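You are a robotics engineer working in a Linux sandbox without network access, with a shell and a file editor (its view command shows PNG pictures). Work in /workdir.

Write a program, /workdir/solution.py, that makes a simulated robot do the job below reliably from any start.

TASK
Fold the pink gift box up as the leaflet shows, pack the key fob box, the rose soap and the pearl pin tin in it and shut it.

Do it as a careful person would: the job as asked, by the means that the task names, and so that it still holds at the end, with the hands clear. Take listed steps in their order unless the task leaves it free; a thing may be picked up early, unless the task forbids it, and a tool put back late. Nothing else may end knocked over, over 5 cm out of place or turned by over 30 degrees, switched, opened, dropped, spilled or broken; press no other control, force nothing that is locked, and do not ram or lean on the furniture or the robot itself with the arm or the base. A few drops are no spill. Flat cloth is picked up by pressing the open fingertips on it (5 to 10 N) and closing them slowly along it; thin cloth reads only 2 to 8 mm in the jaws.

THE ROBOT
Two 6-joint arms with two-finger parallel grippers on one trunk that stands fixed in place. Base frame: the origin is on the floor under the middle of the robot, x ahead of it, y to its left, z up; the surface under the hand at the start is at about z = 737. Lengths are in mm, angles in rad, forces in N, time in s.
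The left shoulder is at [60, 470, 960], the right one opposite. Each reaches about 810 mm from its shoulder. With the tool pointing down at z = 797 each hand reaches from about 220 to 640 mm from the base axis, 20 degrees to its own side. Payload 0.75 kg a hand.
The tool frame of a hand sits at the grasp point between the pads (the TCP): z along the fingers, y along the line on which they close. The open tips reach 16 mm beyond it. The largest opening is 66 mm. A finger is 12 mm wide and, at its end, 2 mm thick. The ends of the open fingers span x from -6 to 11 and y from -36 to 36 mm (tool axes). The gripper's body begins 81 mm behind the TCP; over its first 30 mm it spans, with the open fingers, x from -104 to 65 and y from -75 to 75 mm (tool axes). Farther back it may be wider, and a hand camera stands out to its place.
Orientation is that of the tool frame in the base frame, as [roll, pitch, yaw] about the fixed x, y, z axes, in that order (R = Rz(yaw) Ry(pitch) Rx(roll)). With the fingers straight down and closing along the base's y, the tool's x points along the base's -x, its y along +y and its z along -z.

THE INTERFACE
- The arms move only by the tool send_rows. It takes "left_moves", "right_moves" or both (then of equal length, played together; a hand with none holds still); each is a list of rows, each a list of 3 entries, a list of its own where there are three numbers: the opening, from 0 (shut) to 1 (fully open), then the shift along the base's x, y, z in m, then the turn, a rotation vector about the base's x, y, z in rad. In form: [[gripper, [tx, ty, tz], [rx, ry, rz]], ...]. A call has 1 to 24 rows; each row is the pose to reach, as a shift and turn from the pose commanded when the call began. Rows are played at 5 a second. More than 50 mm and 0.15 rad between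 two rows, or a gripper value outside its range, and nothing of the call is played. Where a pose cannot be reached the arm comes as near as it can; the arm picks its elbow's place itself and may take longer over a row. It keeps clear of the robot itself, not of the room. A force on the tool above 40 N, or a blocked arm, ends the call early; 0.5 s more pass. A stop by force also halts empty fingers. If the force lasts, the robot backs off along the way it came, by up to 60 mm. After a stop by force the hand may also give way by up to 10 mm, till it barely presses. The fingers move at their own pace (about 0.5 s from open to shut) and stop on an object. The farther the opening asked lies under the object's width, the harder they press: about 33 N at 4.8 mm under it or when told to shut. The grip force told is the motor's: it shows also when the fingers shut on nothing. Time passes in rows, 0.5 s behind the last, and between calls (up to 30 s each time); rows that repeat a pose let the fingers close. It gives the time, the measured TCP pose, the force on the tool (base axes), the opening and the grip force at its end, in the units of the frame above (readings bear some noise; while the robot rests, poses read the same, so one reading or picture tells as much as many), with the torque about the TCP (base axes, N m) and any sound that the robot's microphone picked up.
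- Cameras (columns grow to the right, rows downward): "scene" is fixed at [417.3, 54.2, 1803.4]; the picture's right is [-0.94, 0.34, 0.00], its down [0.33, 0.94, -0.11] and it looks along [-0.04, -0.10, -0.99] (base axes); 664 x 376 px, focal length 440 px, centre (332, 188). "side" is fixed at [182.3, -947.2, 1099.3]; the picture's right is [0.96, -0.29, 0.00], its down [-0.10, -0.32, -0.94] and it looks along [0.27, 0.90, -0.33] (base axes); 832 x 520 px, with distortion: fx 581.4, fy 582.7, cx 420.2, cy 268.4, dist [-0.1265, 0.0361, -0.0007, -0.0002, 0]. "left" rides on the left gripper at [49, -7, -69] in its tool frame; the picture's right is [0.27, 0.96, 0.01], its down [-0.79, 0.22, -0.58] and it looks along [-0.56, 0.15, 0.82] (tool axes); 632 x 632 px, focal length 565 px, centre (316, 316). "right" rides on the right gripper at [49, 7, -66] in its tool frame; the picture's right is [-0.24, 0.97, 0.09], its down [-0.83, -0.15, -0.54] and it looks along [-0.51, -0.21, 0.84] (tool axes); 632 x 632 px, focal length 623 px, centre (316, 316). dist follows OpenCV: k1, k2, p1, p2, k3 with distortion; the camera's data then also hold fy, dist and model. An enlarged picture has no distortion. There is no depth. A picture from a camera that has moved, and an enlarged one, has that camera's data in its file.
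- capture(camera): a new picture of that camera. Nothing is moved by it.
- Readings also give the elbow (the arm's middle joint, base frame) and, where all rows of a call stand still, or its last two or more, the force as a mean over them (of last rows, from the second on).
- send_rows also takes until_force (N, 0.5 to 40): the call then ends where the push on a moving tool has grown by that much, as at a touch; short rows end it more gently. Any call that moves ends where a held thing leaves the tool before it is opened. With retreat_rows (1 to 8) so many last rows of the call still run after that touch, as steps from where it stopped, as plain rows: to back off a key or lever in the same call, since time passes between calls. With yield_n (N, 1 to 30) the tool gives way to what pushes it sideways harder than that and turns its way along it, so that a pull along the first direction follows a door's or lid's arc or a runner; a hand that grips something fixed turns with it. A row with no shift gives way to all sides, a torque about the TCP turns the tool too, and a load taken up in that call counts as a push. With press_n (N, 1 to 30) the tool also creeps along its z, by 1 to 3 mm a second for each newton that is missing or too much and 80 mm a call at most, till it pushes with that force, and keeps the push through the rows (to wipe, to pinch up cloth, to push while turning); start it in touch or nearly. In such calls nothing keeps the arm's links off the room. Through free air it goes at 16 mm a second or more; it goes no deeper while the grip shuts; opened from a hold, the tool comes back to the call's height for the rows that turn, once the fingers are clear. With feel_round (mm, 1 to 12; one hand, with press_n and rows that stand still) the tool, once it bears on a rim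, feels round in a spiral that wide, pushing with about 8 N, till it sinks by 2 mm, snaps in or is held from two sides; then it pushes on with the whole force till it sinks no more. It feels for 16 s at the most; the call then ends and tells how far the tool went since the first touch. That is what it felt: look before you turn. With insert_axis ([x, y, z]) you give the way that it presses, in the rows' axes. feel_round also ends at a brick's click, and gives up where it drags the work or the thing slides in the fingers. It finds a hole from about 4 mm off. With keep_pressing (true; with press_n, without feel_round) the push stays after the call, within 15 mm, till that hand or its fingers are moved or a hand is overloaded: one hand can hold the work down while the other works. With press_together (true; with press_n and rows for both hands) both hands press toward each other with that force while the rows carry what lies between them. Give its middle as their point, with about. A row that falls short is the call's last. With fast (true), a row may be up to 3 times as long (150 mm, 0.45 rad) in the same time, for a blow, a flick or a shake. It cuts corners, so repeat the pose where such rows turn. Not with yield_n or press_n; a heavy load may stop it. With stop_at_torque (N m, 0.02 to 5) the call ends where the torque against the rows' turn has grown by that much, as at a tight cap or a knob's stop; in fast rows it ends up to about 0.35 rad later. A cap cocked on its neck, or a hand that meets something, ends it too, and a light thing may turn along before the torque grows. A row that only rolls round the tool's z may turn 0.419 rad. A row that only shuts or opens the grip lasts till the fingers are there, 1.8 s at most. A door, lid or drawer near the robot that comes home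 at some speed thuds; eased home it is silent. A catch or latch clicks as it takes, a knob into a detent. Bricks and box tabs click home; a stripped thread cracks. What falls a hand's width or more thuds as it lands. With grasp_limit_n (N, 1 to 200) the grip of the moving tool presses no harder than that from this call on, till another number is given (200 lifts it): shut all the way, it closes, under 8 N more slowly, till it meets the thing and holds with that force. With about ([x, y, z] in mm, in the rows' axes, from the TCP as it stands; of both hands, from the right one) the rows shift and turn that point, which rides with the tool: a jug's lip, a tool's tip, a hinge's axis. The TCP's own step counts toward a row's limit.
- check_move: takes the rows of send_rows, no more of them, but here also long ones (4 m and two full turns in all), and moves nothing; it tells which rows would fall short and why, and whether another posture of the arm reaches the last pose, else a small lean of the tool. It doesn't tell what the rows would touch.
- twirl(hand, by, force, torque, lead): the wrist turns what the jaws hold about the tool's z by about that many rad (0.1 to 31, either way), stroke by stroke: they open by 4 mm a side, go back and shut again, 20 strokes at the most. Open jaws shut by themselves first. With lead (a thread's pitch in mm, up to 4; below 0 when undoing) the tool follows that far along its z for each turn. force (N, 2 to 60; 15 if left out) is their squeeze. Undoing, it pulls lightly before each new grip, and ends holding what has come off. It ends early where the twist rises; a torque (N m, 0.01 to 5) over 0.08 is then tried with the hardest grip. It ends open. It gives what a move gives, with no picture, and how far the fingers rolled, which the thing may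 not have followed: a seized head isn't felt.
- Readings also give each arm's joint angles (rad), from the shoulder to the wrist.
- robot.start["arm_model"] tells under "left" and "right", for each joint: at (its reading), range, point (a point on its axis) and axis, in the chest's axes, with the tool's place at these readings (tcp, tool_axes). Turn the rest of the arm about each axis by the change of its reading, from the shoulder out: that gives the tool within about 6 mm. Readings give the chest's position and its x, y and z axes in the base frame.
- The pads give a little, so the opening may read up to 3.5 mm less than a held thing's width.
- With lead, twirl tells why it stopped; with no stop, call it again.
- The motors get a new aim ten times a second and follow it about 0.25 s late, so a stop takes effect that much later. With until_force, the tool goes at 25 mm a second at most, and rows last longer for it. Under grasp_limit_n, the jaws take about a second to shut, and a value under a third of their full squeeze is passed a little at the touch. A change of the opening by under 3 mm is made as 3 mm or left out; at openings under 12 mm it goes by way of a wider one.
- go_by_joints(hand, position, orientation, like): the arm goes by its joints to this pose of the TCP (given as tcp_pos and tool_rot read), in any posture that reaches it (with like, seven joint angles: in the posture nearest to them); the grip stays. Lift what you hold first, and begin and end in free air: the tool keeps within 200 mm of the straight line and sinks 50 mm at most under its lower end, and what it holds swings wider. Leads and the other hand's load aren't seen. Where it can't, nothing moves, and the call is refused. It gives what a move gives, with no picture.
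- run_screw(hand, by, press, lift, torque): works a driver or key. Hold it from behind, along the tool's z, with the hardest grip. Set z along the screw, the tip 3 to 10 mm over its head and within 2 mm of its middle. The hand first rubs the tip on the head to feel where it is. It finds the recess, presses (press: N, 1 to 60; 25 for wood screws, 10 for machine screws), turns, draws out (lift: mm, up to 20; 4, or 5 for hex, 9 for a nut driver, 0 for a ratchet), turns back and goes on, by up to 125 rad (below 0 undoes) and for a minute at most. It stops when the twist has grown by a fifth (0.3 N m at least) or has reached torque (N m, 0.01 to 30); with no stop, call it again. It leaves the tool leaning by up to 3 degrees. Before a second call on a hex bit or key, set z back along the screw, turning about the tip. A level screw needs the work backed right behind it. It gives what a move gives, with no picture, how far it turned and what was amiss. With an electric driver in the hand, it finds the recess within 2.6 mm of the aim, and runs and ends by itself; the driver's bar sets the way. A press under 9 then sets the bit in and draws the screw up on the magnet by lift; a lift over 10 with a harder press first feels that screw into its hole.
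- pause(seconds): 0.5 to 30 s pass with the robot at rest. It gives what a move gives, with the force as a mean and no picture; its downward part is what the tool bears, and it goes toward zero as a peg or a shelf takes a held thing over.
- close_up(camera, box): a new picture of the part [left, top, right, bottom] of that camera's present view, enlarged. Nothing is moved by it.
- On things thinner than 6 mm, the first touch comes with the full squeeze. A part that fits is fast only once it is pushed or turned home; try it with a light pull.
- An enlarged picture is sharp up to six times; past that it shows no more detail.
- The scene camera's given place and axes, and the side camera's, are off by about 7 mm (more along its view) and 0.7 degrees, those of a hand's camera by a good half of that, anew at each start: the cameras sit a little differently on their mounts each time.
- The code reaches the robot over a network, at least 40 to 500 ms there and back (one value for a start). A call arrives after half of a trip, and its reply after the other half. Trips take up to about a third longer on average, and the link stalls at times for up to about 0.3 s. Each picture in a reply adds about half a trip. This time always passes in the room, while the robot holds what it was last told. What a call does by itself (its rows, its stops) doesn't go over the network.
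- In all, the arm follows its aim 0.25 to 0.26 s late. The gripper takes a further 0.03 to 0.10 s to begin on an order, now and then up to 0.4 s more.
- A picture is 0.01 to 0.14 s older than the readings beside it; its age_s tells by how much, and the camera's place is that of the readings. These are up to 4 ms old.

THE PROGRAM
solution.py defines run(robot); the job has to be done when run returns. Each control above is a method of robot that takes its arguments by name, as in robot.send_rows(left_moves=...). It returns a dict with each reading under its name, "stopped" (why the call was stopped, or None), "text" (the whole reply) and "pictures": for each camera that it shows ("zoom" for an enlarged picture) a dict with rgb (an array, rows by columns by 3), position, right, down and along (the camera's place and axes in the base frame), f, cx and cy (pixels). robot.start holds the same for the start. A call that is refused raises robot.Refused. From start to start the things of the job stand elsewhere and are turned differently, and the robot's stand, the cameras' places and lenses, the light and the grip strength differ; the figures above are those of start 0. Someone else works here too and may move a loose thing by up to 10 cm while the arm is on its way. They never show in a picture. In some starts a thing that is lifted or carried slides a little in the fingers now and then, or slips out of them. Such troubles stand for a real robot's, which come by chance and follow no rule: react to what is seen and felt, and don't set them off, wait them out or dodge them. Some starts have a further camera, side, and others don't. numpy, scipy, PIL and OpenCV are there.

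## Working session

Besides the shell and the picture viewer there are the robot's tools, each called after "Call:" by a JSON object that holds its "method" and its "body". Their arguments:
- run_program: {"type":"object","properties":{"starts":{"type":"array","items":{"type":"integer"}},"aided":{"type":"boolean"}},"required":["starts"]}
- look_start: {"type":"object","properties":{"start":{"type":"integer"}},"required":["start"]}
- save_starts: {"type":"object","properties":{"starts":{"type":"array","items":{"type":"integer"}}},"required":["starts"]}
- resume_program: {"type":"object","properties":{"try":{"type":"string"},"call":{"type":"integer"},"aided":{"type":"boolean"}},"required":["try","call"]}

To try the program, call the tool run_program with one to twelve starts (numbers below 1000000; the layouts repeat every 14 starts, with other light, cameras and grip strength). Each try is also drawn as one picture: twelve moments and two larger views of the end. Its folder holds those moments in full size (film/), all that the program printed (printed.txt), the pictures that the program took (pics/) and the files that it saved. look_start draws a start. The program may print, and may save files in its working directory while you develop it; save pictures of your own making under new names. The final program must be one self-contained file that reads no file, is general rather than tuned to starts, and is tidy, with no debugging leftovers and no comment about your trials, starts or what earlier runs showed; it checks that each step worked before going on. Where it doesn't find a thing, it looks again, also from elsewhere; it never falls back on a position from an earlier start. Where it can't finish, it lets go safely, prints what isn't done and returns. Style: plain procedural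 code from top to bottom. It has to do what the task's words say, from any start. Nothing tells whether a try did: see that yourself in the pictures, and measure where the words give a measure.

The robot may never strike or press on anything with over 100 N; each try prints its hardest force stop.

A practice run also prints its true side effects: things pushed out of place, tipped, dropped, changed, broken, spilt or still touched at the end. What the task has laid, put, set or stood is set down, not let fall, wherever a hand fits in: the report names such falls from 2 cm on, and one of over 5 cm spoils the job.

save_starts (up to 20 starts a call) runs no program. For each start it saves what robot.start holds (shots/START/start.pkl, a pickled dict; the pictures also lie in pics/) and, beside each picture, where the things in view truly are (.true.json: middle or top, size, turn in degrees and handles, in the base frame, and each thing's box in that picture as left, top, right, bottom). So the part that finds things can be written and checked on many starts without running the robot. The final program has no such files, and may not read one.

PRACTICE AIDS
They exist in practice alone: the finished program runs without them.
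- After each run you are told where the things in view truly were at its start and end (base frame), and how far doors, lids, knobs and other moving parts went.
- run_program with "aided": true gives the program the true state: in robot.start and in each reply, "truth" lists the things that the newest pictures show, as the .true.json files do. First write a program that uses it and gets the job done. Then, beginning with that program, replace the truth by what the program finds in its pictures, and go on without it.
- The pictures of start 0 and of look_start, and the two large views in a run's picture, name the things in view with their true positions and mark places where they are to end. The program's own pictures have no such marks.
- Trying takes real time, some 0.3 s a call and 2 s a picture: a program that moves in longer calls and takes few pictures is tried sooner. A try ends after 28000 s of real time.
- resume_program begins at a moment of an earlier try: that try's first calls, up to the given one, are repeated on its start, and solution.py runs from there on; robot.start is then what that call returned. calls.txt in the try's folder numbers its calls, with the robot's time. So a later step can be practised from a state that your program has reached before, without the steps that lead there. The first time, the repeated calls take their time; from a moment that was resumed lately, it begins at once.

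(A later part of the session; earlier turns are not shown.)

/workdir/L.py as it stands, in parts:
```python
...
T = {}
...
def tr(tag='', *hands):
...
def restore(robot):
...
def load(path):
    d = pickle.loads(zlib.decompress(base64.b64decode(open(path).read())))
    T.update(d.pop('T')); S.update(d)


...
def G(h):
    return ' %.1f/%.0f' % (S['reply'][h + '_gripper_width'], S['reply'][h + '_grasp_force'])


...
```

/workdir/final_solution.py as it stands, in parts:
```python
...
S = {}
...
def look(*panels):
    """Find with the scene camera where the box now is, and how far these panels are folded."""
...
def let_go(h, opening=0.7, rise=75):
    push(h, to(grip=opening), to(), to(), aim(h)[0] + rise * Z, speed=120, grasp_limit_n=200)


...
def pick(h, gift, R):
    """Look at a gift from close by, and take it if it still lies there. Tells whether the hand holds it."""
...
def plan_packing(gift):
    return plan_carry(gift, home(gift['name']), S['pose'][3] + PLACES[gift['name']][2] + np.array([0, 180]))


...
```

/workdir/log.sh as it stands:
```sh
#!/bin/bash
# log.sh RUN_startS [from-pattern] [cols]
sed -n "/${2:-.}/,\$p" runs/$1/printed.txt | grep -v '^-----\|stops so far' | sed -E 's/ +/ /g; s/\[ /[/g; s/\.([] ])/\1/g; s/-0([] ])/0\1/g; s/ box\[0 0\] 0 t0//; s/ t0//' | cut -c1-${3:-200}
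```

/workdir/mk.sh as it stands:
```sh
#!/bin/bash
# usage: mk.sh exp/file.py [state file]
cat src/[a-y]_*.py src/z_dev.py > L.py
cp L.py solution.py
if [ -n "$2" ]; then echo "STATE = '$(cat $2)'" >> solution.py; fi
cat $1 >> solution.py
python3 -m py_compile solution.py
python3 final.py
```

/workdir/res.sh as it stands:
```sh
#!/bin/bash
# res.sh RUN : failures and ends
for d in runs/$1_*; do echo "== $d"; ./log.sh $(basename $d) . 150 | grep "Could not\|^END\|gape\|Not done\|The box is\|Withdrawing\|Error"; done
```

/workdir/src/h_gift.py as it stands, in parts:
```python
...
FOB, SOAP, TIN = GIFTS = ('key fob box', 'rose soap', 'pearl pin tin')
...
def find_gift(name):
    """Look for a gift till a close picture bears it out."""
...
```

View /workdir/v/a.png

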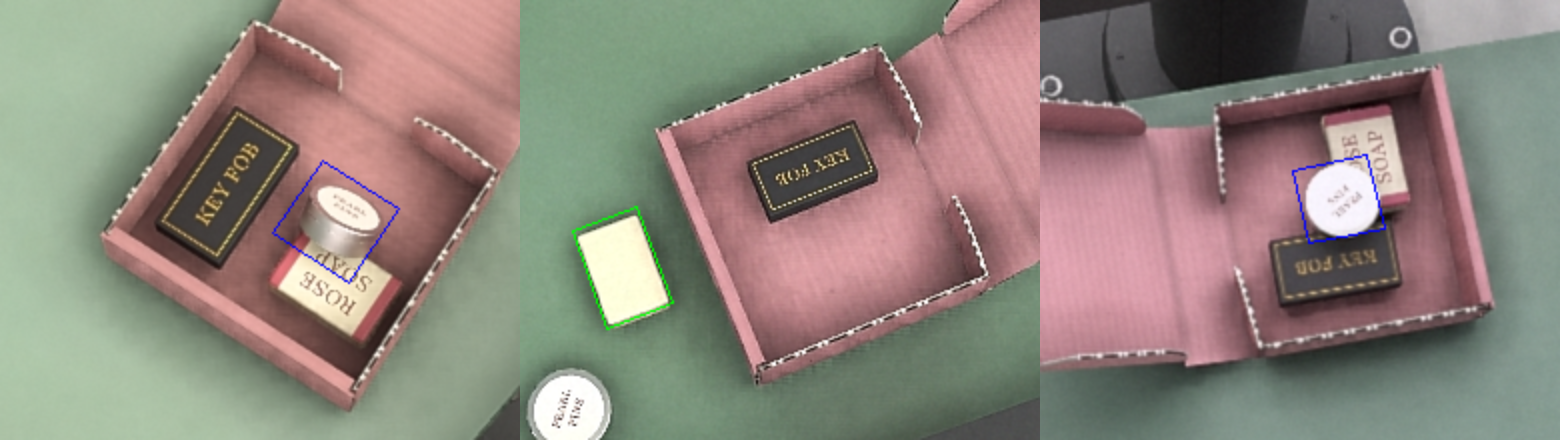

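Call:
{"method": "run_program", "body": {"starts": [25,27,28,37,43], "aided": true}}

```text
start 25: the program ran to its end; ended at 1188 s after 584 calls; force stops 0; side effects: order fob was dropped, not set down; key fob box was let fall 7 cm into its place; pearl pin tin was let fall 5 cm into its place; picture: runs/089_start25/film.png
truly, at the start (base frame, mm): pink gift box middle [351.0, -132.0, 734.0], turned -169.0 degrees; key fob box middle [556.0, 201.0, 742.0], turned -82.0 degrees; pink gift box inside top [352.0, -134.0, 736.0], turned -169.0 degrees; rose soap middle [275.0, 159.0, 743.0], turned -108.0 degrees; pearl pin tin middle [547.0, -18.0, 743.0], turned -163.0 degrees; pink gift box inner wall middle [320.0, 33.0, 734.0], turned to -0.0 degrees (shut 90.0, open 0.0); pink gift box wall top middle [325.0, 4.0, 734.0], turned to -0.0 degrees (shut 90.0, open 0.0); pink gift box left front ear middle [442.0, -5.0, 734.0], turned to -0.0 degrees (shut 90.0, open 0.0); pink gift box front wall middle [331.0, -26.0, 734.0], turned to -0.0 degrees (shut 90.0, open 0.0); pink gift box right front ear middle [220.0, -48.0, 734.0], turned to -0.0 degrees (shut 90.0, open 0.0); pink gift box right side middle [240.0, -153.0, 734.0], turned to -0.0 degrees (shut 90.0, open 0.0); pink gift box right back ear middle [261.0, -259.0, 734.0], turned to 0.0 degrees (shut 90.0, open 0.0); pink gift box back wall middle [372.0, -238.0, 734.0], turned to -0.0 degrees (shut 90.0, open 0.0); pink gift box left side middle [462.0, -110.0, 734.0], turned to -0.0 degrees (shut 90.0, open 0.0); pink gift box left back ear middle [483.0, -216.0, 734.0], turned to 0.0 degrees (shut 90.0, open 0.0); pink gift box right lid wing middle [291.0, -362.0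, 734.0], turned to 0.0 degrees (shut 90.0, open 0.0)
truly, at the end (base frame, mm): pink gift box middle [346.0, -18.0, 734.0], turned -179.0 degrees; key fob box middle [392.0, -5.0, 745.0], turned -89.0 degrees; pink gift box inside top [346.0, -20.0, 736.0], turned -179.0 degrees; rose soap middle [308.0, 4.0, 746.0], turned 0.0 degrees; pearl pin tin middle [313.0, -56.0, 746.0], turned 135.0 degrees; grey plug middle [253.0, -655.0, 739.0], turned -7.0 degrees
truly, parts that move: pink gift box inner wall turns from 90 (shut) to 0 (open) degrees: -0 at the start, -0 to 133.2 on the way, 102.2 at the end; pink gift box wall top turns from 90 (shut) to 0 (open) degrees: -0 at the start, -0.1 to 80.4 on the way, 76.9 at the end; pink gift box left front ear turns from 90 (shut) to 0 (open) degrees: -0 at the start, -58.4 to 156.8 on the way, 89.6 at the end; pink gift box front wall turns from 90 (shut) to 0 (open) degrees: -0 at the start, -1.2 to 90.6 on the way, 89.6 at the end; pink gift box right front ear turns from 90 (shut) to 0 (open) degrees: -0 at the start, -51.8 to 154.3 on the way, 89.6 at the end; pink gift box right side turns from 90 (shut) to 0 (open) degrees: -0 at the start, -0 to 156 on the way, 89.3 at the end; pink gift box right back ear turns from 90 (shut) to 0 (open) degrees: 0 at the start, -52 to 157.6 on the way, 89.6 at the end; pink gift box back wall turns from 90 (shut) to 0 (open) degrees: -0 at the start, -1.9 to 90.5 on the way, 88.7 at the end
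                                                                                                                                                                                                                                                                                                                                                                                                                                                                                                                                                                                                                                                                                                                                                                                                                                                                                                                                                                                                                                                                                                                                                                                                                                                                                                                                                                                                                                                                                                                                                                                                                                                                                                                                                                                                                                                                                                                                                                                                                                                                                                                                                                                                                                                                                                                                                                                                                                                                                                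                                                                                                  .

start 27: the program ran to its end; ended at 1271 s after 593 calls; force stops 1, the hardest at 40 N; side effects: order tin was dropped, not set down; pearl pin tin was let fall 6 cm into its place; picture: runs/089_start27/film.png
truly, at the start (base frame, mm): pink gift box middle [465.0, -59.0, 737.0], turned -176.0 degrees; key fob box middle [577.0, 200.0, 745.0], turned 102.0 degrees; pink gift box inside top [466.0, -60.0, 738.0], turned -176.0 degrees; rose soap middle [476.0, 221.0, 745.0], turned 178.0 degrees; pearl pin tin middle [267.0, 47.0, 745.0], turned -42.0 degrees; pink gift box right side middle [353.0, -66.0, 737.0], turned to -0.0 degrees (shut 90.0, open 0.0); pink gift box right front ear middle [346.0, 42.0, 737.0], turned to -0.0 degrees (shut 90.0, open 0.0); pink gift box inner wall middle [455.0, 109.0, 737.0], turned to -0.0 degrees (shut 90.0, open 0.0); pink gift box right back ear middle [359.0, -173.0, 737.0], turned to 0.0 degrees (shut 90.0, open 0.0); pink gift box wall top middle [457.0, 79.0, 737.0], turned to -0.0 degrees (shut 90.0, open 0.0); pink gift box front wall middle [459.0, 49.0, 737.0], turned to -0.0 degrees (shut 90.0, open 0.0); pink gift box back wall middle [472.0, -167.0, 737.0], turned to -0.0 degrees (shut 90.0, open 0.0); pink gift box right lid wing middle [377.0, -279.0, 737.0], turned to 0.0 degrees (shut 90.0, open 0.0); pink gift box left front ear middle [572.0, 56.0, 737.0], turned to -0.0 degrees (shut 90.0, open 0.0); pink gift box lid middle [479.0, -270.0, 737.0], turned to 0.0 degrees (shut 90.0, open 0.0); pink gift box left side middle [578.0, -52.0, 737.0], turned to -0.0 degrees (shut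 90.0, open 0.0)
truly, at the end (base frame, mm): pink gift box middle [347.0, 25.0, 737.0], turned -176.0 degrees; key fob box middle [382.0, 30.0, 748.0], turned 93.0 degrees; pink gift box inside top [347.0, 23.0, 738.0], turned -176.0 degrees; rose soap middle [311.0, 50.0, 748.0], turned -176.0 degrees; pearl pin tin middle [317.0, -21.0, 748.0], turned -11.0 degrees; grey plug middle [384.0, -682.0, 741.0], turned 6.0 degrees
truly, parts that move: pink gift box right side turns from 90 (shut) to 0 (open) degrees: -0 at the start, -0 to 156.2 on the way, 89.3 at the end; pink gift box right front ear turns from 90 (shut) to 0 (open) degrees: -0 at the start, -52.3 to 159.5 on the way, 89.6 at the end; pink gift box inner wall turns from 90 (shut) to 0 (open) degrees: -0 at the start, -0 to 131.9 on the way, 103.7 at the end; pink gift box right back ear turns from 90 (shut) to 0 (open) degrees: 0 at the start, -52.2 to 154.5 on the way, 89.6 at the end; pink gift box wall top turns from 90 (shut) to 0 (open) degrees: -0 at the start, -0.1 to 79.9 on the way, 75.3 at the end; pink gift box front wall turns from 90 (shut) to 0 (open) degrees: -0 at the start, -2.6 to 90.6 on the way, 89.7 at the end; pink gift box back wall turns from 90 (shut) to 0 (open) degrees: -0 at the start, -4.4 to 90.5 on the way, 87.7 at the end; pink gift box right lid wing turns from 90 (shut) to 0 (open) degrees: 0 at the start, 0 to 151.2 on the way, 88 at the end
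                                                                                                                                                                                                                                                                                                                                                                                                                                                                                                                                                                                                                                                                                                                                                                                                                                                                                                                                                                                                                                                                                                                                                                                                                                                                                                                                                                                                                                                                                                                                                                                                                                                                                                                                                                                                                                                                                                                                                                                                                                                                                                                                                                                                                                                                                                                                                                                                                                                                                                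                                                                                                  .

start 28: the program ran to its end; ended at 1276 s after 599 calls; force stops 0; side effects: none; picture: runs/089_start28/film.png
truly, at the start (base frame, mm): pink gift box middle [371.0, -136.0, 738.0], turned 165.0 degrees; key fob box middle [333.0, 129.0, 747.0], turned -150.0 degrees; pink gift box inside top [371.0, -138.0, 740.0], turned 165.0 degrees; rose soap middle [409.0, 252.0, 747.0], turned 127.0 degrees; pearl pin tin middle [434.0, 153.0, 746.0], turned -42.0 degrees; pink gift box back wall middle [343.0, -241.0, 738.0], turned to -0.0 degrees (shut 90.0, open 0.0); pink gift box left side middle [480.0, -166.0, 738.0], turned to -0.0 degrees (shut 90.0, open 0.0); pink gift box left back ear middle [452.0, -269.0, 738.0], turned to 0.0 degrees (shut 90.0, open 0.0); pink gift box right side middle [262.0, -106.0, 738.0], turned to -0.0 degrees (shut 90.0, open 0.0); pink gift box inner wall middle [415.0, 26.0, 738.0], turned to -0.0 degrees (shut 90.0, open 0.0); pink gift box right back ear middle [234.0, -210.0, 738.0], turned to 0.0 degrees (shut 90.0, open 0.0); pink gift box front wall middle [399.0, -32.0, 738.0], turned to -0.0 degrees (shut 90.0, open 0.0); pink gift box wall top middle [407.0, -3.0, 738.0], turned to -0.0 degrees (shut 90.0, open 0.0); pink gift box lid middle [316.0, -340.0, 738.0], turned to 0.0 degrees (shut 90.0, open 0.0); pink gift box left front ear middle [508.0, -62.0, 738.0], turned to -0.0 degrees (shut 90.0, open 0.0); pink gift box right front ear middle [290.0, -3.0, 738.0], turned to -0.0 degrees (shut 90.0, open 0.0)
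truly, at the end (base frame, mm): pink gift box middle [352.0, 8.0, 738.0], turned 180.0 degrees; key fob box middle [369.0, 356.0, 760.0], turned -170.0 degrees; pink gift box inside top [352.0, 6.0, 740.0], turned 180.0 degrees; rose soap middle [409.0, 252.0, 747.0], turned 127.0 degrees; pearl pin tin middle [490.0, 210.0, 746.0], turned -32.0 degrees; grey plug middle [363.0, -670.0, 743.0], turned -1.0 degrees; pink gift box lid flap middle [352.0, -247.0, 871.0], turned to 58.2 degrees (shut 90.0, open 0.0)
truly, parts that move: pink gift box back wall turns from 90 (shut) to 0 (open) degrees: -0 at the start, -1.9 to 31.9 on the way, 31.1 at the end; pink gift box left side turns from 90 (shut) to 0 (open) degrees: -0 at the start, -0 to 157.5 on the way, 89.6 at the end; pink gift box left back ear turns from 90 (shut) to 0 (open) degrees: 0 at the start, -56.1 to 155.8 on the way, 84.7 at the end; pink gift box right side turns from 90 (shut) to 0 (open) degrees: -0 at the start, -0 to 155.2 on the way, 89.7 at the end; pink gift box inner wall turns from 90 (shut) to 0 (open) degrees: -0 at the start, -0 to 133.2 on the way, 104 at the end; pink gift box right back ear turns from 90 (shut) to 0 (open) degrees: 0 at the start, -50.2 to 155.1 on the way, 84.9 at the end; pink gift box front wall turns from 90 (shut) to 0 (open) degrees: -0 at the start, -5.1 to 90.6 on the way, 89.7 at the end; pink gift box wall top turns from 90 (shut) to 0 (open) degrees: -0 at the start, -0.1 to 79.4 on the way, 74.9 at the end
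                                                                                                                                                                                                                                                                                                                                                                                                                                                                                                                                                                                                                                                                                                                                                                                                                                                                                                                                                                                                                                                                                                                                                                                                                                                                                                                                                                                                                                                                                                                                                                                                                                                                                                                                                                                                                                                                                                                                                                                                                                                                                                                                                                                                                                                                                                                                                                                                                                                                                                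                                                                                                  .

start 37: the program ran to its end; ended at 1522 s after 709 calls; force stops 1, the hardest at 47 N; side effects: none; picture: runs/089_start37/film.png
truly, at the start (base frame, mm): pink gift box middle [404.0, -90.0, 733.0], turned 17.0 degrees; key fob box middle [476.0, 358.0, 741.0], turned -176.0 degrees; pink gift box inside top [404.0, -88.0, 735.0], turned 17.0 degrees; rose soap middle [387.0, 352.0, 742.0], turned -89.0 degrees; pearl pin tin middle [265.0, 401.0, 741.0], turned 35.0 degrees; pink gift box left back ear middle [264.0, -21.0, 733.0], turned to 0.0 degrees (shut 90.0, open 0.0); pink gift box back wall middle [372.0, 13.0, 733.0], turned to -0.0 degrees (shut 90.0, open 0.0); pink gift box left lid wing middle [242.0, 84.0, 733.0], turned to 0.0 degrees (shut 90.0, open 0.0); pink gift box left side middle [296.0, -124.0, 733.0], turned to -0.0 degrees (shut 90.0, open 0.0); pink gift box lid middle [341.0, 112.0, 733.0], turned to 0.0 degrees (shut 90.0, open 0.0); pink gift box right back ear middle [480.0, 47.0, 733.0], turned to 0.0 degrees (shut 90.0, open 0.0); pink gift box lid flap middle [311.0, 205.0, 733.0], turned to 0.0 degrees (shut 90.0, open 0.0); pink gift box right lid wing middle [438.0, 146.0, 733.0], turned to 0.0 degrees (shut 90.0, open 0.0); pink gift box left front ear middle [329.0, -226.0, 733.0], turned to -0.0 degrees (shut 90.0, open 0.0); pink gift box right side middle [512.0, -56.0, 733.0], turned to -0.0 degrees (shut 90.0, open 0.0); pink gift box front wall middle [437.0, -193.0, 733.0], turned to -0.0 degrees (shut 90.0, open 0.0)
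truly, at the end (base frame, mm): pink gift box middle [343.0, 31.0, 733.0], turned -1.0 degrees; key fob box middle [371.0, 36.0, 744.0], turned 97.0 degrees; pink gift box inside top [343.0, 32.0, 735.0], turned -1.0 degrees; rose soap middle [304.0, 8.0, 745.0], turned 0.0 degrees; pearl pin tin middle [419.0, 61.0, 762.0], turned -88.0 degrees; grey plug middle [340.0, -465.0, 738.0], turned 1.0 degrees; pink gift box lid flap middle [346.0, 273.0, 879.0], turned to 58.0 degrees (shut 90.0, open 0.0)
truly, parts that move: pink gift box left back ear turns from 90 (shut) to 0 (open) degrees: 0 at the start, -52.9 to 154.2 on the way, 84.4 at the end; pink gift box back wall turns from 90 (shut) to 0 (open) degrees: -0 at the start, -2.9 to 35 on the way, 30.2 at the end; pink gift box left lid wing turns from 90 (shut) to 0 (open) degrees: 0 at the start, 0 to 149.9 on the way, 86.3 at the end; pink gift box left side turns from 90 (shut) to 0 (open) degrees: -0 at the start, -0 to 156.1 on the way, 89.5 at the end; pink gift box lid turns from 90 (shut) to 0 (open) degrees: 0 at the start, -0.8 to 27.6 on the way, 9.4 at the end; pink gift box right back ear turns from 90 (shut) to 0 (open) degrees: 0 at the start, -56.1 to 156 on the way, 84.5 at the end; pink gift box lid flap turns from 90 (shut) to 0 (open) degrees: 0 at the start, -21.7 to 105.7 on the way, 58 at the end; pink gift box right lid wing turns from 90 (shut) to 0 (open) degrees: 0 at the start, -0.3 to 153.7 on the way, 88.5 at the end
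                                                                                                                                                                                                                                                                                                                                                                                                                                                                                                                                                                                                                                                                                                                                                                                                                                                                                                                                                                                                                                                                                                                                                                                                                                                                                                                                                                                                                                                                                                                                                                                                                                                                                                                                                                                                                                                                                                                                                                                                                                                                                                                                                                                                                                                                                                                                                                                                                                                                                                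                                                                                                  .

start 43: the program ran to its end; ended at 1852 s after 878 calls; force stops 0; side effects: none; picture: runs/089_start43/film.png
truly, at the start (base frame, mm): pink gift box middle [478.0, -113.0, 735.0], turned 180.0 degrees; key fob box middle [354.0, 151.0, 743.0], turned 136.0 degrees; pink gift box inside top [478.0, -115.0, 737.0], turned 180.0 degrees; rose soap middle [444.0, 217.0, 743.0], turned -172.0 degrees; pearl pin tin middle [528.0, 192.0, 744.0], turned 138.0 degrees; pink gift box right side middle [365.0, -113.0, 735.0], turned to -0.0 degrees (shut 90.0, open 0.0); pink gift box right back ear middle [364.0, -220.0, 735.0], turned to 0.0 degrees (shut 90.0, open 0.0); pink gift box inner wall middle [478.0, 55.0, 735.0], turned to -0.0 degrees (shut 90.0, open 0.0); pink gift box right front ear middle [365.0, -5.0, 735.0], turned to -0.0 degrees (shut 90.0, open 0.0); pink gift box wall top middle [478.0, 25.0, 735.0], turned to -0.0 degrees (shut 90.0, open 0.0); pink gift box back wall middle [477.0, -221.0, 735.0], turned to -0.0 degrees (shut 90.0, open 0.0); pink gift box front wall middle [478.0, -5.0, 735.0], turned to -0.0 degrees (shut 90.0, open 0.0); pink gift box right lid wing middle [375.0, -327.0, 735.0], turned to 0.0 degrees (shut 90.0, open 0.0); pink gift box lid middle [477.0, -324.0, 735.0], turned to 0.0 degrees (shut 90.0, open 0.0); pink gift box left front ear middle [591.0, -6.0, 735.0], turned to -0.0 degrees (shut 90.0, open 0.0); pink gift box left side middle [591.0, -113.0, 735.0], turned to -0.0 degrees (shut 90.0, open 0.0)
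truly, at the end (base frame, mm): pink gift box middle [360.0, 12.0, 735.0], turned -180.0 degrees; key fob box middle [377.0, 130.0, 770.0], turned 89.0 degrees; pink gift box inside top [360.0, 10.0, 737.0], turned -180.0 degrees; rose soap middle [479.0, 245.0, 743.0], turned -170.0 degrees; pearl pin tin middle [528.0, 192.0, 744.0], turned 138.0 degrees; grey plug middle [445.0, -679.0, 740.0], turned 4.0 degrees; pink gift box lid flap middle [361.0, -227.0, 886.0], turned to 59.2 degrees (shut 90.0, open 0.0)
truly, parts that move: pink gift box right side turns from 90 (shut) to 0 (open) degrees: -0 at the start, -0 to 148.9 on the way, 89.9 at the end; pink gift box right back ear turns from 90 (shut) to 0 (open) degrees: 0 at the start, -29.3 to 157.2 on the way, 86.3 at the end; pink gift box inner wall turns from 90 (shut) to 0 (open) degrees: -0 at the start, -0 to 132.4 on the way, 103.4 at the end; pink gift box right front ear turns from 90 (shut) to 0 (open) degrees: -0 at the start, -29.3 to 159.6 on the way, 89.6 at the end; pink gift box wall top turns from 90 (shut) to 0 (open) degrees: -0 at the start, -0.1 to 80.4 on the way, 75.6 at the end; pink gift box back wall turns from 90 (shut) to 0 (open) degrees: -0 at the start, -2 to 40.1 on the way, 38.8 at the end; pink gift box front wall turns from 90 (shut) to 0 (open) degrees: -0 at the start, -3 to 90.6 on the way, 89.7 at the end; pink gift box right lid wing turns from 90 (shut) to 0 (open) degrees: 0 at the start, -0.2 to 152.8 on the way, 88.6 at the end
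                                                                                                                                                                                                                                                                                                                                                                                                                                                                                                                                                                                                                                                                                                                                                                                                                                                                                                                                                                                                                                                                                                                                                                                                                                                                                                                                                                                                                                                                                                                                                                                                                                                                                                                                                                                                                                                                                                                                                                                                                                                                                                                                                                                                                                                                                                                                                                                                                                                                                                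                                                                                                  .
```

```bash
cd /workdir && ./res.sh 089 | uniq; for s in 25 27; do ./log.sh 089_start$s "SAVED lid" 120 | grep -v LOOK | sed '/SAVED tin/,$d'; done; cat > lastscene.py <<'E'
import sys,glob,json,cv2,numpy as np
ims=[]
for r in sys.argv[1:]:
    for f in sorted(glob.glob('runs/%s/pics/*_zoom.png'%r))[::-1]:
        j=json.load(open(f[:-4]+'.json'))
        if j['position'][2]>1500: break
    ims.append(cv2.resize(cv2.imread(f),(620,350)))
cv2.imwrite('v/a.png',np.hstack(ims))
E
python3 lastscene.py 089_start28 089_start37 089_start43
```

```text
== runs/089_start25
[582] gape 0.002 [90 99 90] box[0 -1] 0
END ['shut'] fails 0 {'send_rows': 1005, 'capture': 21, 'close_up': 36} 40
== runs/089_start27
[591] gape 0.001 [89 101 91] box[0 -1] 0
END ['shut'] fails 0 {'send_rows': 1065, 'capture': 19, 'close_up': 43} 44
== runs/089_start28
Could not pack the key fob box: the key fob box is not in the box
END ['lid'] fails 4 {'send_rows': 966, 'capture': 27, 'close_up': 57} 43
== runs/089_start37
Could not lock the front wall: stopped in row 12 (right hand): the force on the tool passed its limit at 47 N (the readings are from after the stop); 
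Could not pack the pearl pin tin: the pearl pin tin is not to be found
END ['soap'] fails 5 {'send_rows': 1139, 'capture': 32, 'close_up': 57} 52
== runs/089_start43
Could not pack the key fob box: the key fob box is not in the box
END ['lid'] fails 4 {'send_rows': 1169, 'capture': 83, 'close_up': 105} 81
SAVED lid call 429
 key fob box score 0.87 at [556 199] fit [4 4]
 carry key fob box left [556 199] [399 6] tilt 0 strain 0.78
 key fob box score 0.89 at [557 196] fit [8 3] moved [0.6 -2.7] -0
[437] held 45.8/14 top=77 flap=57 box[1 0] 0 | l [-191.5 -186.5 2.2] e[0.3 0.5 -1.8] F[1 -1 2]
[438] INJECTED SLIP box[1 0] 0 | l [-48.4 -11.8 78.7] e[-2.3 2.1 -1.3] F[6 -9 0]
[441] down 0.0/16 box[1 0] 0 | l [-33.7 3.4 80.8] e[-0.7 1.4 0.8] F[6 -10 1]
 no key fob box score 0.00
 key fob box score 0.65 at [414 23] fit [6 5]
 DRAG key fob box left [413.6 22.5 757.2] [-14.9 -16.2 0 ] 0.17364817766693033 0.2232144023421732
[455] dragged box[7 16] 0 | l [-39.9 3.4 23.3] e[-4.9 0.6 0.4] F[-4 7 -3]
 key fob box score 0.63 at [405 4] fit [6 5]
 DRAG key fob box left [405 3.7 757.2] [-13.4 -16.2 0 ] -0.17364817766693033 0.33093653798892897
[467] dragged box[11 13] 0 | l [-32.7 3.8 23.1] e[0.2 0.2 0.2] F[-4 7 1]
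 key fob box score 0.63 at [394 -14] fit [6 5]
SAVED fob call 472
 rose soap score 1.07 at [309 260] fit [4 2]
 carry rose soap left [309 260] [312 -2] tilt 0 strain 0.27
 rose soap score 0.90 at [306 256] fit [7 3] moved [-3.4 -3.6] 1
[481] held 45.1/12 box[1 -3] 0 | l [48.7 -284.2 3.2] e[3.1 -2 -0.8] F[2 -2 1]
[486] down 45.1/11 box[1 -3] 0 | l [37.4 -25.1 5.8] e[0.4 -1.1 -0.2] F[-2 3 10]
SAVED soap call 493
 pearl pin tin score 0.83 at [464 231] fit [-4 -4]
 carry pearl pin tin left [464 231] [316 -66] tilt -20 strain 0.20
 pearl pin tin score 0.82 at [463 224] fit [-2 -2] moved [-1.5 -6.8] -0
[502] held 48.3/12 box[1 -3] 0 | l [-114.8 -250.6 7 ] e[-2.6 0.3 1.3] F[0 -1 0]
[503] INJECTED SLIP box[1 -3] 0 | l [10.8 7.1 80.6] e[-3 4.3 0.6] F[3 -5 0]
[506] down 0.0/0 box[1 -3] 0 | l [32.9 42.5 78.8] e[0.9 2.5 -1.2] F[3 -7 0]
 no pearl pin tin score 0.00
 no pearl pin tin score 0.25
 no pearl pin tin score 0.28
 no pearl pin tin score 0.23
 no pearl pin tin score 0.00
 no pearl pin tin score 0.00
 no pearl pin tin score 0.18
 pearl pin tin score 0.35 at [332 -80] fit [0 0]
 carry pearl pin tin right [332 -80] [316 -66] tilt 0 strain 0.00
 pearl pin tin score 0.22 at [332 -82] fit [0 0] moved [0 -2] 0
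[537] held 47.0/12 bw=25 box[1 -4] 0 | r [17.1 56.4 17.3] e[1.6 0.3 -1.1] F[-1 0 2]
[541] down 46.7/12 box[1 -3] 0 | r [31.8 37.1 11.4] e[-0.2 -2.9 5.4] F[1 0 11]
SAVED lid call 411
 key fob box score 0.84 at [584 196] fit [-5 5]
 carry key fob box left [584 196] [400 16] tilt 0 strain 1.02
 key fob box score 0.80 at [588 193] fit [2 -1] moved [3.5 -3.4] -0
[419] held 41.2/11 top=76 flap=58 box[-1 -1] 0 | l [-220.8 -176.5 5 ] e[-1.2 -0.4 1 ] F[9 -5 3]
[420] INJECTED SLIP box[-1 -1] 0 | l [-114.4 -83.7 76.4] e[3.1 -2 -3.6] F[-9 7 -2]
[423] down 0.0/20 box[-1 -1] 0 | l [-33.9 2.6 82.9] e[-0.9 0.6 2.9] F[7 -9 0]
 no key fob box score 0.00
 key fob box score 0.77 at [483 108] fit [-4 -1]
 DRAG key fob box left [482.6 108 757 ] [-34.4 104.5 0 ] 0.17364817766693033 0.10778177428829849
[440] dragged box[8 -4] 4 | l [-67 -198.7 21.4] e[8.2 -3.3 0.7] F[-6 3 -3]
 no key fob box score 0.00
 key fob box score 0.70 at [443 217] fit [0 5]
 DRAG key fob box left [443.3 216.9 757 ] [-43.7 101 0 ] 0.0 0
[457] dragged box[0 -2] 0 | l [-54.6 -297 23.2] e[1.5 -0.9 2.8] F[-5 2 -3]
 no key fob box score 0.00
 key fob box score 0.82 at [405 307] fit [-4 2]
 carry key fob box left [405 307] [391 21] tilt 0 strain 0.53
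 key fob box score 0.80 at [407 305] fit [2 -1] moved [1.6 -2.5] 0
[472] held 41.2/12 box[-1 -2] 0 | l [-66.1 -279.2 3.3] e[0.3 1 -0.7] F[3 -1 1]
[476] down 41.2/12 lid=0 box[-1 -2] 0 | l [-33.6 1.2 5.2] e[-0.6 -0.8 -0.8] F[-4 4 9]
SAVED fob call 482
 no rose soap score 0.04
 rose soap score 1.09 at [494 258] fit [-1 4]
 carry rose soap left [494 258] [320 42] tilt 0 strain 0.00
 rose soap score 1.09 at [496 258] fit [4 0] moved [2.2 -0.9] -0
[492] held 42.4/12 box[-1 -2] 0 | l [-152.2 -228 2.8] e[0.6 -0.5 -1.2] F[3 -2 1]
[493] INJECTED SLIP box[-1 -2] 0 | l [-18.5 -85 79.5] e[-1.8 -2.6 -0.5] F[3 -5 0]
[496] down 0.0/26 box[-1 -2] 0 | l [37.2 -24.4 79.3] e[0.2 -0.4 -0.7] F[3 -6 1]
 no rose soap score -0.00
 rose soap score 0.57 at [375 153] fit [0 0]
 carry rose soap left [375 153] [320 42] tilt 0 strain 0.00
 rose soap score 0.58 at [377 154] fit [2 0] moved [1.8 0.8] -0
[509] held 42.4/12 box[-1 5] 0 | l [-24.6 -135.3 1.2] e[3.1 -3.2 -2.8] F[2 -2 3]
[513] down 42.4/12 box[0 3] 0 | l [37.9 -26 4 ] e[0.9 -2 -2 ] F[2 -3 4]
SAVED soap call 518
 pearl pin tin score 0.94 at [328 247] fit [2 2]
 carry pearl pin tin left [328 247] [326 -22] tilt -10 strain 0.17
 pearl pin tin score 0.94 at [324 240] fit [5 5] moved [-4.5 -7.1] 0
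[527] held 53.2/12 box[-1 -3] 0 | l [25.3 -221.5 5.7] e[1.1 0.3 0.8] F[1 0 1]
[528] INJECTED SLIP box[-1 -3] 0 | l [29.5 27.2 80.6] e[-1.5 7.9 0.6] F[2 -5 0]
[531] down 0.0/9 box[-1 -3] 0 | l [28 40.8 79.1] e[-4 0.8 -0.9] F[3 -8 1]
 no pearl pin tin score -0.01
 pearl pin tin score 0.92 at [331 -5] fit [2 1]
 carry pearl pin tin right [331 -5] [326 -22] tilt 0 strain 0.32
 pearl pin tin score 0.83 at [331 0] fit [5 1] moved [-0.5 4.9] -0
[546] held 51.8/12 box[-1 -3] 0 | r [28.2 19.7 4.9] e[1.4 1.6 -2.1] F[5 6 2]
[550] down 51.8/13 box[-1 -3] 0 | r [32.4 41.4 5 ] e[0.4 1.4 -1 ] F[-1 -1 3]
```

View /workdir/v/a.png

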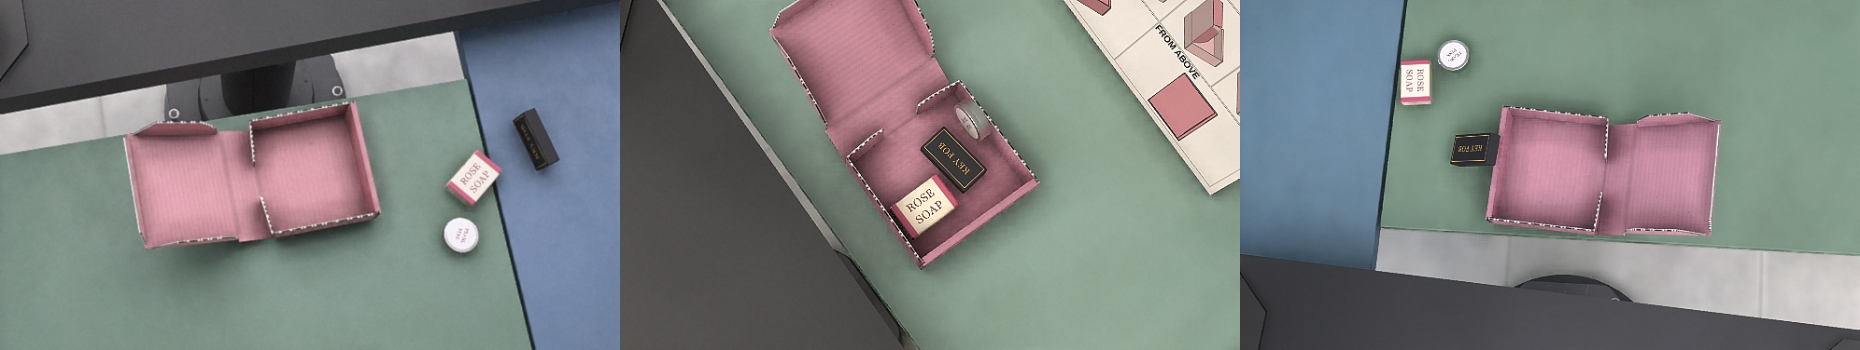

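```bash
cd /workdir && ./log.sh 089_start37 "SAVED ears" 190 | sed '/SAVED front/,$d' | grep -v " press"; for s in 28 43; do ./log.sh 089_start$s "INJECTED" 120 | grep -v LOOK | head -11; done; ./log.sh 089_start27 . 200 | grep -B3 -A3 "passed its"; for d in runs/089_*; do ./log.sh $(basename $d) . 170 | grep -A2 "\] lifted" | grep -o "fw [0-9]*(.*\|fw=[0-9]*" | tr '\n' '#'; done
```

```text
SAVED ears call 269
[270] LOOK [370 2 0] moved [0 0 0] err [0 0 0] fw 0(~-0) in 0(~0)
[274] LOOK [371 2 0] moved [1 0 0] err [0 0 0]
[284] rocked 42 53.4/14 Lfe=109 Lbe=84 top=9 in=40 box[0 1] 1 | r [0.8 -153.1 22 ] e[0.8 0.9 1.3] F[-9 -11 14]
 [285] stopped in row 3 (right hand): the held thing left the tool; the commanded pose is now the measured one
[295] rocked 42 42.9/12 Lfe=99 top=3 in=58 box[5 2] 2 | r [8.1 -155.3 23.1] e[8.1 -11.2 4.5] F[-10 -16 21]
 [298] stopped in row 12 (right hand): the force on the tool passed its limit at 47 N (the readings are from after the stop); the commanded pose is now the measured one
[299] FAILED Lfe=83 top=0 in=27 box[12 6] 5 | l [5.4 118.5 8 ] e[6.2 8 1.8] F[-4 7 29] | r [6.7 -166.6 13.9] e[0 0 0] F[-2 -5 2]
[('lock_front', 1151), ('lift_front', 1068), ('raise_flap', 881), ('push', 254), ('drive', 215)]
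Could not lock the front wall: stopped in row 12 (right hand): the force on the tool passed its limit at 47 N (the readings are from after the stop); the commanded pose is now the measured o
[310] LOOK [371 24 3] moved [1 22 3] err [0 1 -1] fw 3(~-0) in 21(~27)
[314] LOOK [372 23 3] moved [0 0 0] err [1 2 -1]
[319] LOOK [378 10 2] moved [8 2 2] err [0 1 0]
[324] rocked 0 41.3/6 Ls=78 in=37 box[0 -1] 0 | r [-0.6 -158.8 2.9] e[-0.6 3.7 -0.3] F[-1 2 15]
[327] pinch 1.9/27 in=92 box[0 -1] 0 | r [2.8 -142.8 4.2] e[2.8 -14.6 -0.1] F[-6 -10 22]
[331] lifted fw=64 top=9 in=32 box[3 0] 1 | r [6.1 -106.8 58.3] e[6.1 -9.2 3.6] F[-8 -13 10]
[334] LOOK [383 10 3] moved [4 0 1] err [1 0 0] fw 24(~31) in 51(~48)
 [346] stopped in row 3 (right hand): the held thing left the tool; the commanded pose is now the measured one
[347] rolled 19.8/6[8.3 4.2 -12 ] Ls=90 Lfe=90 Rfe=90 fw=90 top=26 in=133 box[0 -2] 0 | r [13.1 -75.1 22.7] e[-1.9 0.9 0.2] F[-1 -1 -2]
[349] pinched 8.3/27 top=55 in=124 box[5 -2] 1 | r [19.4 -79.7 21.1] e[4.4 -1.3 1.1] F[0 0 3]
[353] LOOK [390 8 3] moved [8 -2 1] err [1 1 -1]
 [392] heard: click, click
[392] click 2 12.8/0 top=84 in=96 box[-7 -4] 5 | l [-70.2 -80.2 56 ] e[-1.2 -2.1 2.8] F[3 3 23]
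[434] INJECTED SLIP box[1 0] 0 | l [-26.9 -76.6 81.1] e[-3.2 2 1.1] F[2 -2 1]
[437] down 0.0/26 box[1 0] 0 | l [-35 1.4 81 ] e[-2 -0.6 1 ] F[7 -9 0]
 no key fob box score 0.00
 no key fob box score 0.00
 no key fob box score 0.00
 key fob box score 0.41 at [386 122] fit [6 9]
 carry key fob box left [386 122] [395 9] tilt 0 strain 0.63
 key fob box score 0.75 at [361 136] fit [-4 7] moved [-24.8 14.2] -86
 no key fob box score 0.00
 no key fob box score 0.00
 key fob box score 0.38 at [385 123] fit [4 9]
[209] LOOK [374 -4 178] moved [9 1 -2] err [-1 -1 1]
[215] twisted 2.0/33 Ls=92 Lfe=-36 Rfe=160 Lbe=-36 box[-2 -1] -1 | l [73 -42.5 35.9] e[-2.4 1.6 0.9] F[-4 8 -4]
[222] twisted 2.8/32 Lfe=156 Rfe=86 box[-2 -2] -1 | l [-70.1 -44.3 32.7] e[5.3 -0.2 -2.3] F[9 -11 3]
 [223] stopped in row 11 (right hand): the force on the tool passed its limit at 40 N (the readings are from after the stop); the commanded pose is now the measured one
[230] LOOK [380 -1 177] moved [5 3 -1] err [0 -1 0] Rs 89(~90) Ls 93(~92) Rfe 87(~86) Lfe 86(~86) Rbe -28(~-27) Lbe -36(~-36)
[234] LOOK [380 -2 177] moved [0 0 0] err [0 -1 0]
[239] LOOK [363 -8 179] moved [-2 -3 -1] err [0 -1 0]
fw=50#fw 21(~22) in 50(~52)#fw=53#fw 23(~23) in 48(~48)#fw=61#fw 27(~28) in 48(~49)#fw=64#fw 24(~31) in 51(~48)#fw=58#fw 26(~27) in 51(~50)#fw=90#
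```

```bash
cd /workdir && ./log.sh 089_start28 . 150 | sed '/SAVED slid/,$d'; ./log.sh 089_start28 "SAVED lid" 130 | head -10; ls runs/089_start28/film
```

```text
{'left': (5, 2), 'right': (4, 2)} 2.549007121388513
pose [373.5 -136.5 737.6 164 ] true [371 -136 738 165] [737.0, 740.0]
[34] LOOK [374 -136 164] moved [0 0 0] err [0 0 0]
 rose soap score 1.12 at [417 251] fit [10 6]
 pearl pin tin score 0.99 at [440 153] fit [-1 -1]
 key fob box score 0.77 at [340 128] fit [2 4]
SAVED cal call 40
[41] LOOK [374 -136 164] moved [0 0 0] err [0 0 0]
 carry pearl pin tin left [440 153] [498 208] tilt 0 strain 0.00
 pearl pin tin score 0.89 at [444 150] fit [0 0] moved [3.7 -3 ] -0
[48] held 49.7/13 | l [14.4 -297.2 0.4] e[3.4 -3.1 -3.6] F[4 -1 2]
[51] down 49.7/13 | l [-23.3 -365.3 0.9] e[1.6 -0.2 -2.1] F[1 0 2]
 pearl pin tin score 0.98 at [497 210] fit [-1 -2]
 carry key fob box left [340 128] [330 328] tilt 10 strain 0.00
 key fob box score 0.76 at [341 130] fit [5 2] moved [1.2 1.8] 0
[62] held 45.1/11 | l [106.5 -246.1 4.4] e[1.9 1 -0.4] F[1 -1 2]
[65] down 45.1/12 | l [173.3 -434.2 4.5] e[3.6 -0.1 0.6] F[5 -2 12]
 key fob box score 0.79 at [328 329] fit [2 6]
[75] LOOK [374 -136 164] moved [0 0 0] err [0 0 0]
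[84] LOOK [400 -40 179] moved [8 -10 -1] err [-1 0 0]
SAVED lid call 409
[410] LOOK [357 8 179] moved [0 0 0] err [0 0 0]
 key fob box score 0.79 at [328 329] fit [2 7]
 carry key fob box left [328 329] [390 5] tilt 0 strain 0.62
 key fob box score 0.78 at [329 331] fit [7 3] moved [0.7 2.7] 1
[417] held 14.3/12 lid=2 flap=58 | l [34.2 -325.8 1.7] e[1.7 -2.7 -2.3] F[-1 1 2]
[420] LOOK [357 8 179] moved [0 0 0] err [0 0 0]
 no key fob box score 0.38
 key fob box score 0.89 at [379 347] fit [3 -6]
 carry key fob box left [379 347] [390 5] tilt 0 strain 0.62
00_0s.png
01_52s.png
02_83s.png
03_117s.png
04_192s.png
05_304s.png
06_423s.png
07_590s.png
08_732s.png
09_907s.png
10_1053s.png
11_1276s.png
```

```bash
cd /workdir && sed -n 409,420p runs/089_start28/calls.txt | tr '\n' ';'; cat > exp/p1.py <<'E'


def note(tag):
    S['robot'].capture(camera='left'); g = T['key fob box']; tr(tag + str((g['centre'], g['yaw'], g['tilt'])) + G('left'), 'left')
plain_drive = drive
def drive(*a, **k):
    plain_drive(*a, **k); note('drive')


def run(robot):
    restore(robot); look(); gift = find_gift(FOB); h, path = plan_packing(gift); print(pick(h, gift, path[0][1])); let_go(h, 1, 40); print(' ' * 3000, '.')
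E
./mk.sh exp/p1.py runs/089_start28/lid.state
```

```text
409 925.5 s send_rows;410 925.8 s close_up;411 926.7 s close_up;412 930.6 s send_rows;413 930.9 s capture;414 932.7 s send_rows;415 934.1 s send_rows;416 935.9 s send_rows;417 940.8 s send_rows;418 943.0 s send_rows;419 946.8 s send_rows;420 947.1 s close_up;
```

Call:
{"method": "resume_program", "body": {"try": "089_start28", "call": 409, "aided": true}}

```text
start 28: the program ran to its end; ended at 946 s after 15 calls; force stops 0; side effects: none; picture: runs/090_start28/film.png
truly, at the start (base frame, mm): pink gift box middle [371.0, -136.0, 738.0], turned 165.0 degrees; key fob box middle [333.0, 129.0, 747.0], turned -150.0 degrees; pink gift box inside top [371.0, -138.0, 740.0], turned 165.0 degrees; rose soap middle [409.0, 252.0, 747.0], turned 127.0 degrees; pearl pin tin middle [434.0, 153.0, 746.0], turned -42.0 degrees; pink gift box back wall middle [343.0, -241.0, 738.0], turned to -0.0 degrees (shut 90.0, open 0.0); pink gift box left side middle [480.0, -166.0, 738.0], turned to -0.0 degrees (shut 90.0, open 0.0); pink gift box left back ear middle [452.0, -269.0, 738.0], turned to 0.0 degrees (shut 90.0, open 0.0); pink gift box right side middle [262.0, -106.0, 738.0], turned to -0.0 degrees (shut 90.0, open 0.0); pink gift box inner wall middle [415.0, 26.0, 738.0], turned to -0.0 degrees (shut 90.0, open 0.0); pink gift box right back ear middle [234.0, -210.0, 738.0], turned to 0.0 degrees (shut 90.0, open 0.0); pink gift box front wall middle [399.0, -32.0, 738.0], turned to -0.0 degrees (shut 90.0, open 0.0); pink gift box wall top middle [407.0, -3.0, 738.0], turned to -0.0 degrees (shut 90.0, open 0.0); pink gift box lid middle [316.0, -340.0, 738.0], turned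 to 0.0 degrees (shut 90.0, open 0.0); pink gift box left front ear middle [508.0, -62.0, 738.0], turned to -0.0 degrees (shut 90.0, open 0.0); pink gift box right front ear middle [290.0, -3.0, 738.0], turned to -0.0 degrees (shut 90.0, open 0.0)
truly, at the end (base frame, mm): pink gift box middle [352.0, 8.0, 738.0], turned 180.0 degrees; key fob box middle [371.0, 341.0, 760.0], turned 180.0 degrees; pink gift box inside top [352.0, 6.0, 740.0], turned 180.0 degrees; rose soap middle [409.0, 252.0, 747.0], turned 127.0 degrees; pearl pin tin middle [490.0, 210.0, 746.0], turned -32.0 degrees; pink gift box front wall middle [352.0, 90.0, 765.0], turned to 89.7 degrees (shut 90.0, open 0.0); pink gift box wall top middle [352.0, 87.0, 792.0], turned to 74.9 degrees (shut 90.0, open 0.0); pink gift box right front ear middle [294.0, 87.0, 765.0], turned to 89.6 degrees (shut 90.0, open 0.0); pink gift box inner wall middle [352.0, 83.0, 767.0], turned to 104.0 degrees (shut 90.0, open 0.0); pink gift box left front ear middle [409.0, 87.0, 765.0], turned to 89.6 degrees (shut 90.0, open 0.0); grey plug middle [363.0, -670.0, 743.0], turned -1.0 degrees; pink gift box right side middle [265.0, 8.0, 765.0], turned to 89.7 degrees (shut 90.0, open 0.0); pink gift box left side middle [438.0, 8.0, 765.0], turned to 89.6 degrees (shut 90.0, open 0.0); pink gift box right back ear middle [294.0, -73.0, 765.0], turned to 84.9 degrees (shut 90.0, open 0.0); pink gift box left back ear middle [409.0, -73.0, 765.0], turned to 84.7 degrees (shut 90.0, open 0.0); pink gift box lid flap middle [352.0, -247.0, 871.0], turned to 58.2 degrees (shut 90.0, open 0.0)
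truly, parts that move: pink gift box back wall turns from 90 (shut) to 0 (open) degrees: -0 at the start, -1.9 to 31.9 on the way, 31.1 at the end; pink gift box left side turns from 90 (shut) to 0 (open) degrees: -0 at the start, -0 to 157.5 on the way, 89.6 at the end; pink gift box left back ear turns from 90 (shut) to 0 (open) degrees: 0 at the start, -56.1 to 155.8 on the way, 84.7 at the end; pink gift box right side turns from 90 (shut) to 0 (open) degrees: -0 at the start, -0 to 155.2 on the way, 89.7 at the end; pink gift box inner wall turns from 90 (shut) to 0 (open) degrees: -0 at the start, -0 to 133.2 on the way, 104 at the end; pink gift box right back ear turns from 90 (shut) to 0 (open) degrees: 0 at the start, -50.2 to 155.1 on the way, 84.9 at the end; pink gift box front wall turns from 90 (shut) to 0 (open) degrees: -0 at the start, -5.1 to 90.6 on the way, 89.7 at the end; pink gift box wall top turns from 90 (shut) to 0 (open) degrees: -0 at the start, -0.1 to 79.4 on the way, 74.9 at the end
                                                                                                                                                                                                                                                                                                                                                                                                                                                                                                                                                                                                                                                                                                                                                                                                                                                                                                                                                                                                                                                                                                                                                                                                                                                                                                                                                                                                                        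                                                                                                                                                                                                                                                                                                                                                                                                                                                                                                                                                                                                                                                                                                                                                                                                                                                                                                                                                                                                                                                                                                                                                                          .
```

```bash
cd /workdir && ./log.sh 090_start28 . 190; python3 - <<'E'
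import glob,cv2,numpy as np
fs=sorted(glob.glob('runs/090_start28/pics/*_left.png'))[-6:]; print(fs)
cv2.imwrite('v/a.png',np.hstack([cv2.resize(cv2.imread(f),(300,300)) for f in fs]))
E
```

```text
[410] LOOK [357 8 179] moved [0 0 0] err [0 0 0]
 key fob box score 0.77 at [328 328] fit [2 7]
[413] drive([318.0, 330.0, 747.0], -151.0, 0) 66.1/0 lid=2 flap=58 | l [52.5 -314.6 93.7] e[1.7 -3.9 3.7] F[-1 0 2]
 key fob box score 0.77 at [329 331] fit [6 3] moved [1 2.8] 0
[416] drive([367.0, 343.0, 747.0], -152.0, 0) 66.1/0 | l [35 -325.4 30.9] e[2.7 -2.2 0.9] F[3 -1 2]
[418] drive([367.0, 343.0, 747.0], -152.0, 0) 66.1/0 | l [34.3 -324.3 23.1] e[2 -1.2 -0.9] F[-1 0 3]
[420] drive([376.0, 328.0, 760.0], -165.0, 90) 66.1/0 | l [34.6 -325.6 2.5] e[2.3 -2.4 -1.5] F[-1 1 1]
[422] drive([371.0, 343.0, 761.0], 180.0, 86) 14.0/12 | l [35.4 -326.6 1.3] e[3.1 -3.4 -2.7] F[0 0 2]
[422] held 14.0/12 | l [35.4 -326.6 1.3] e[3.1 -3.4 -2.7] F[0 0 2]
False
[424] drive([371.0, 341.0, 760.0], 180.0, 90) 66.1/0 | l [31.9 -324.5 44.6] e[-0.5 -1.3 0.6] F[1 1 -4]
 .
['runs/090_start28/pics/469_left.png', 'runs/090_start28/pics/471_left.png', 'runs/090_start28/pics/473_left.png', 'runs/090_start28/pics/475_left.png', 'runs/090_start28/pics/477_left.png', 'runs/090_start28/pics/479_left.png']
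```

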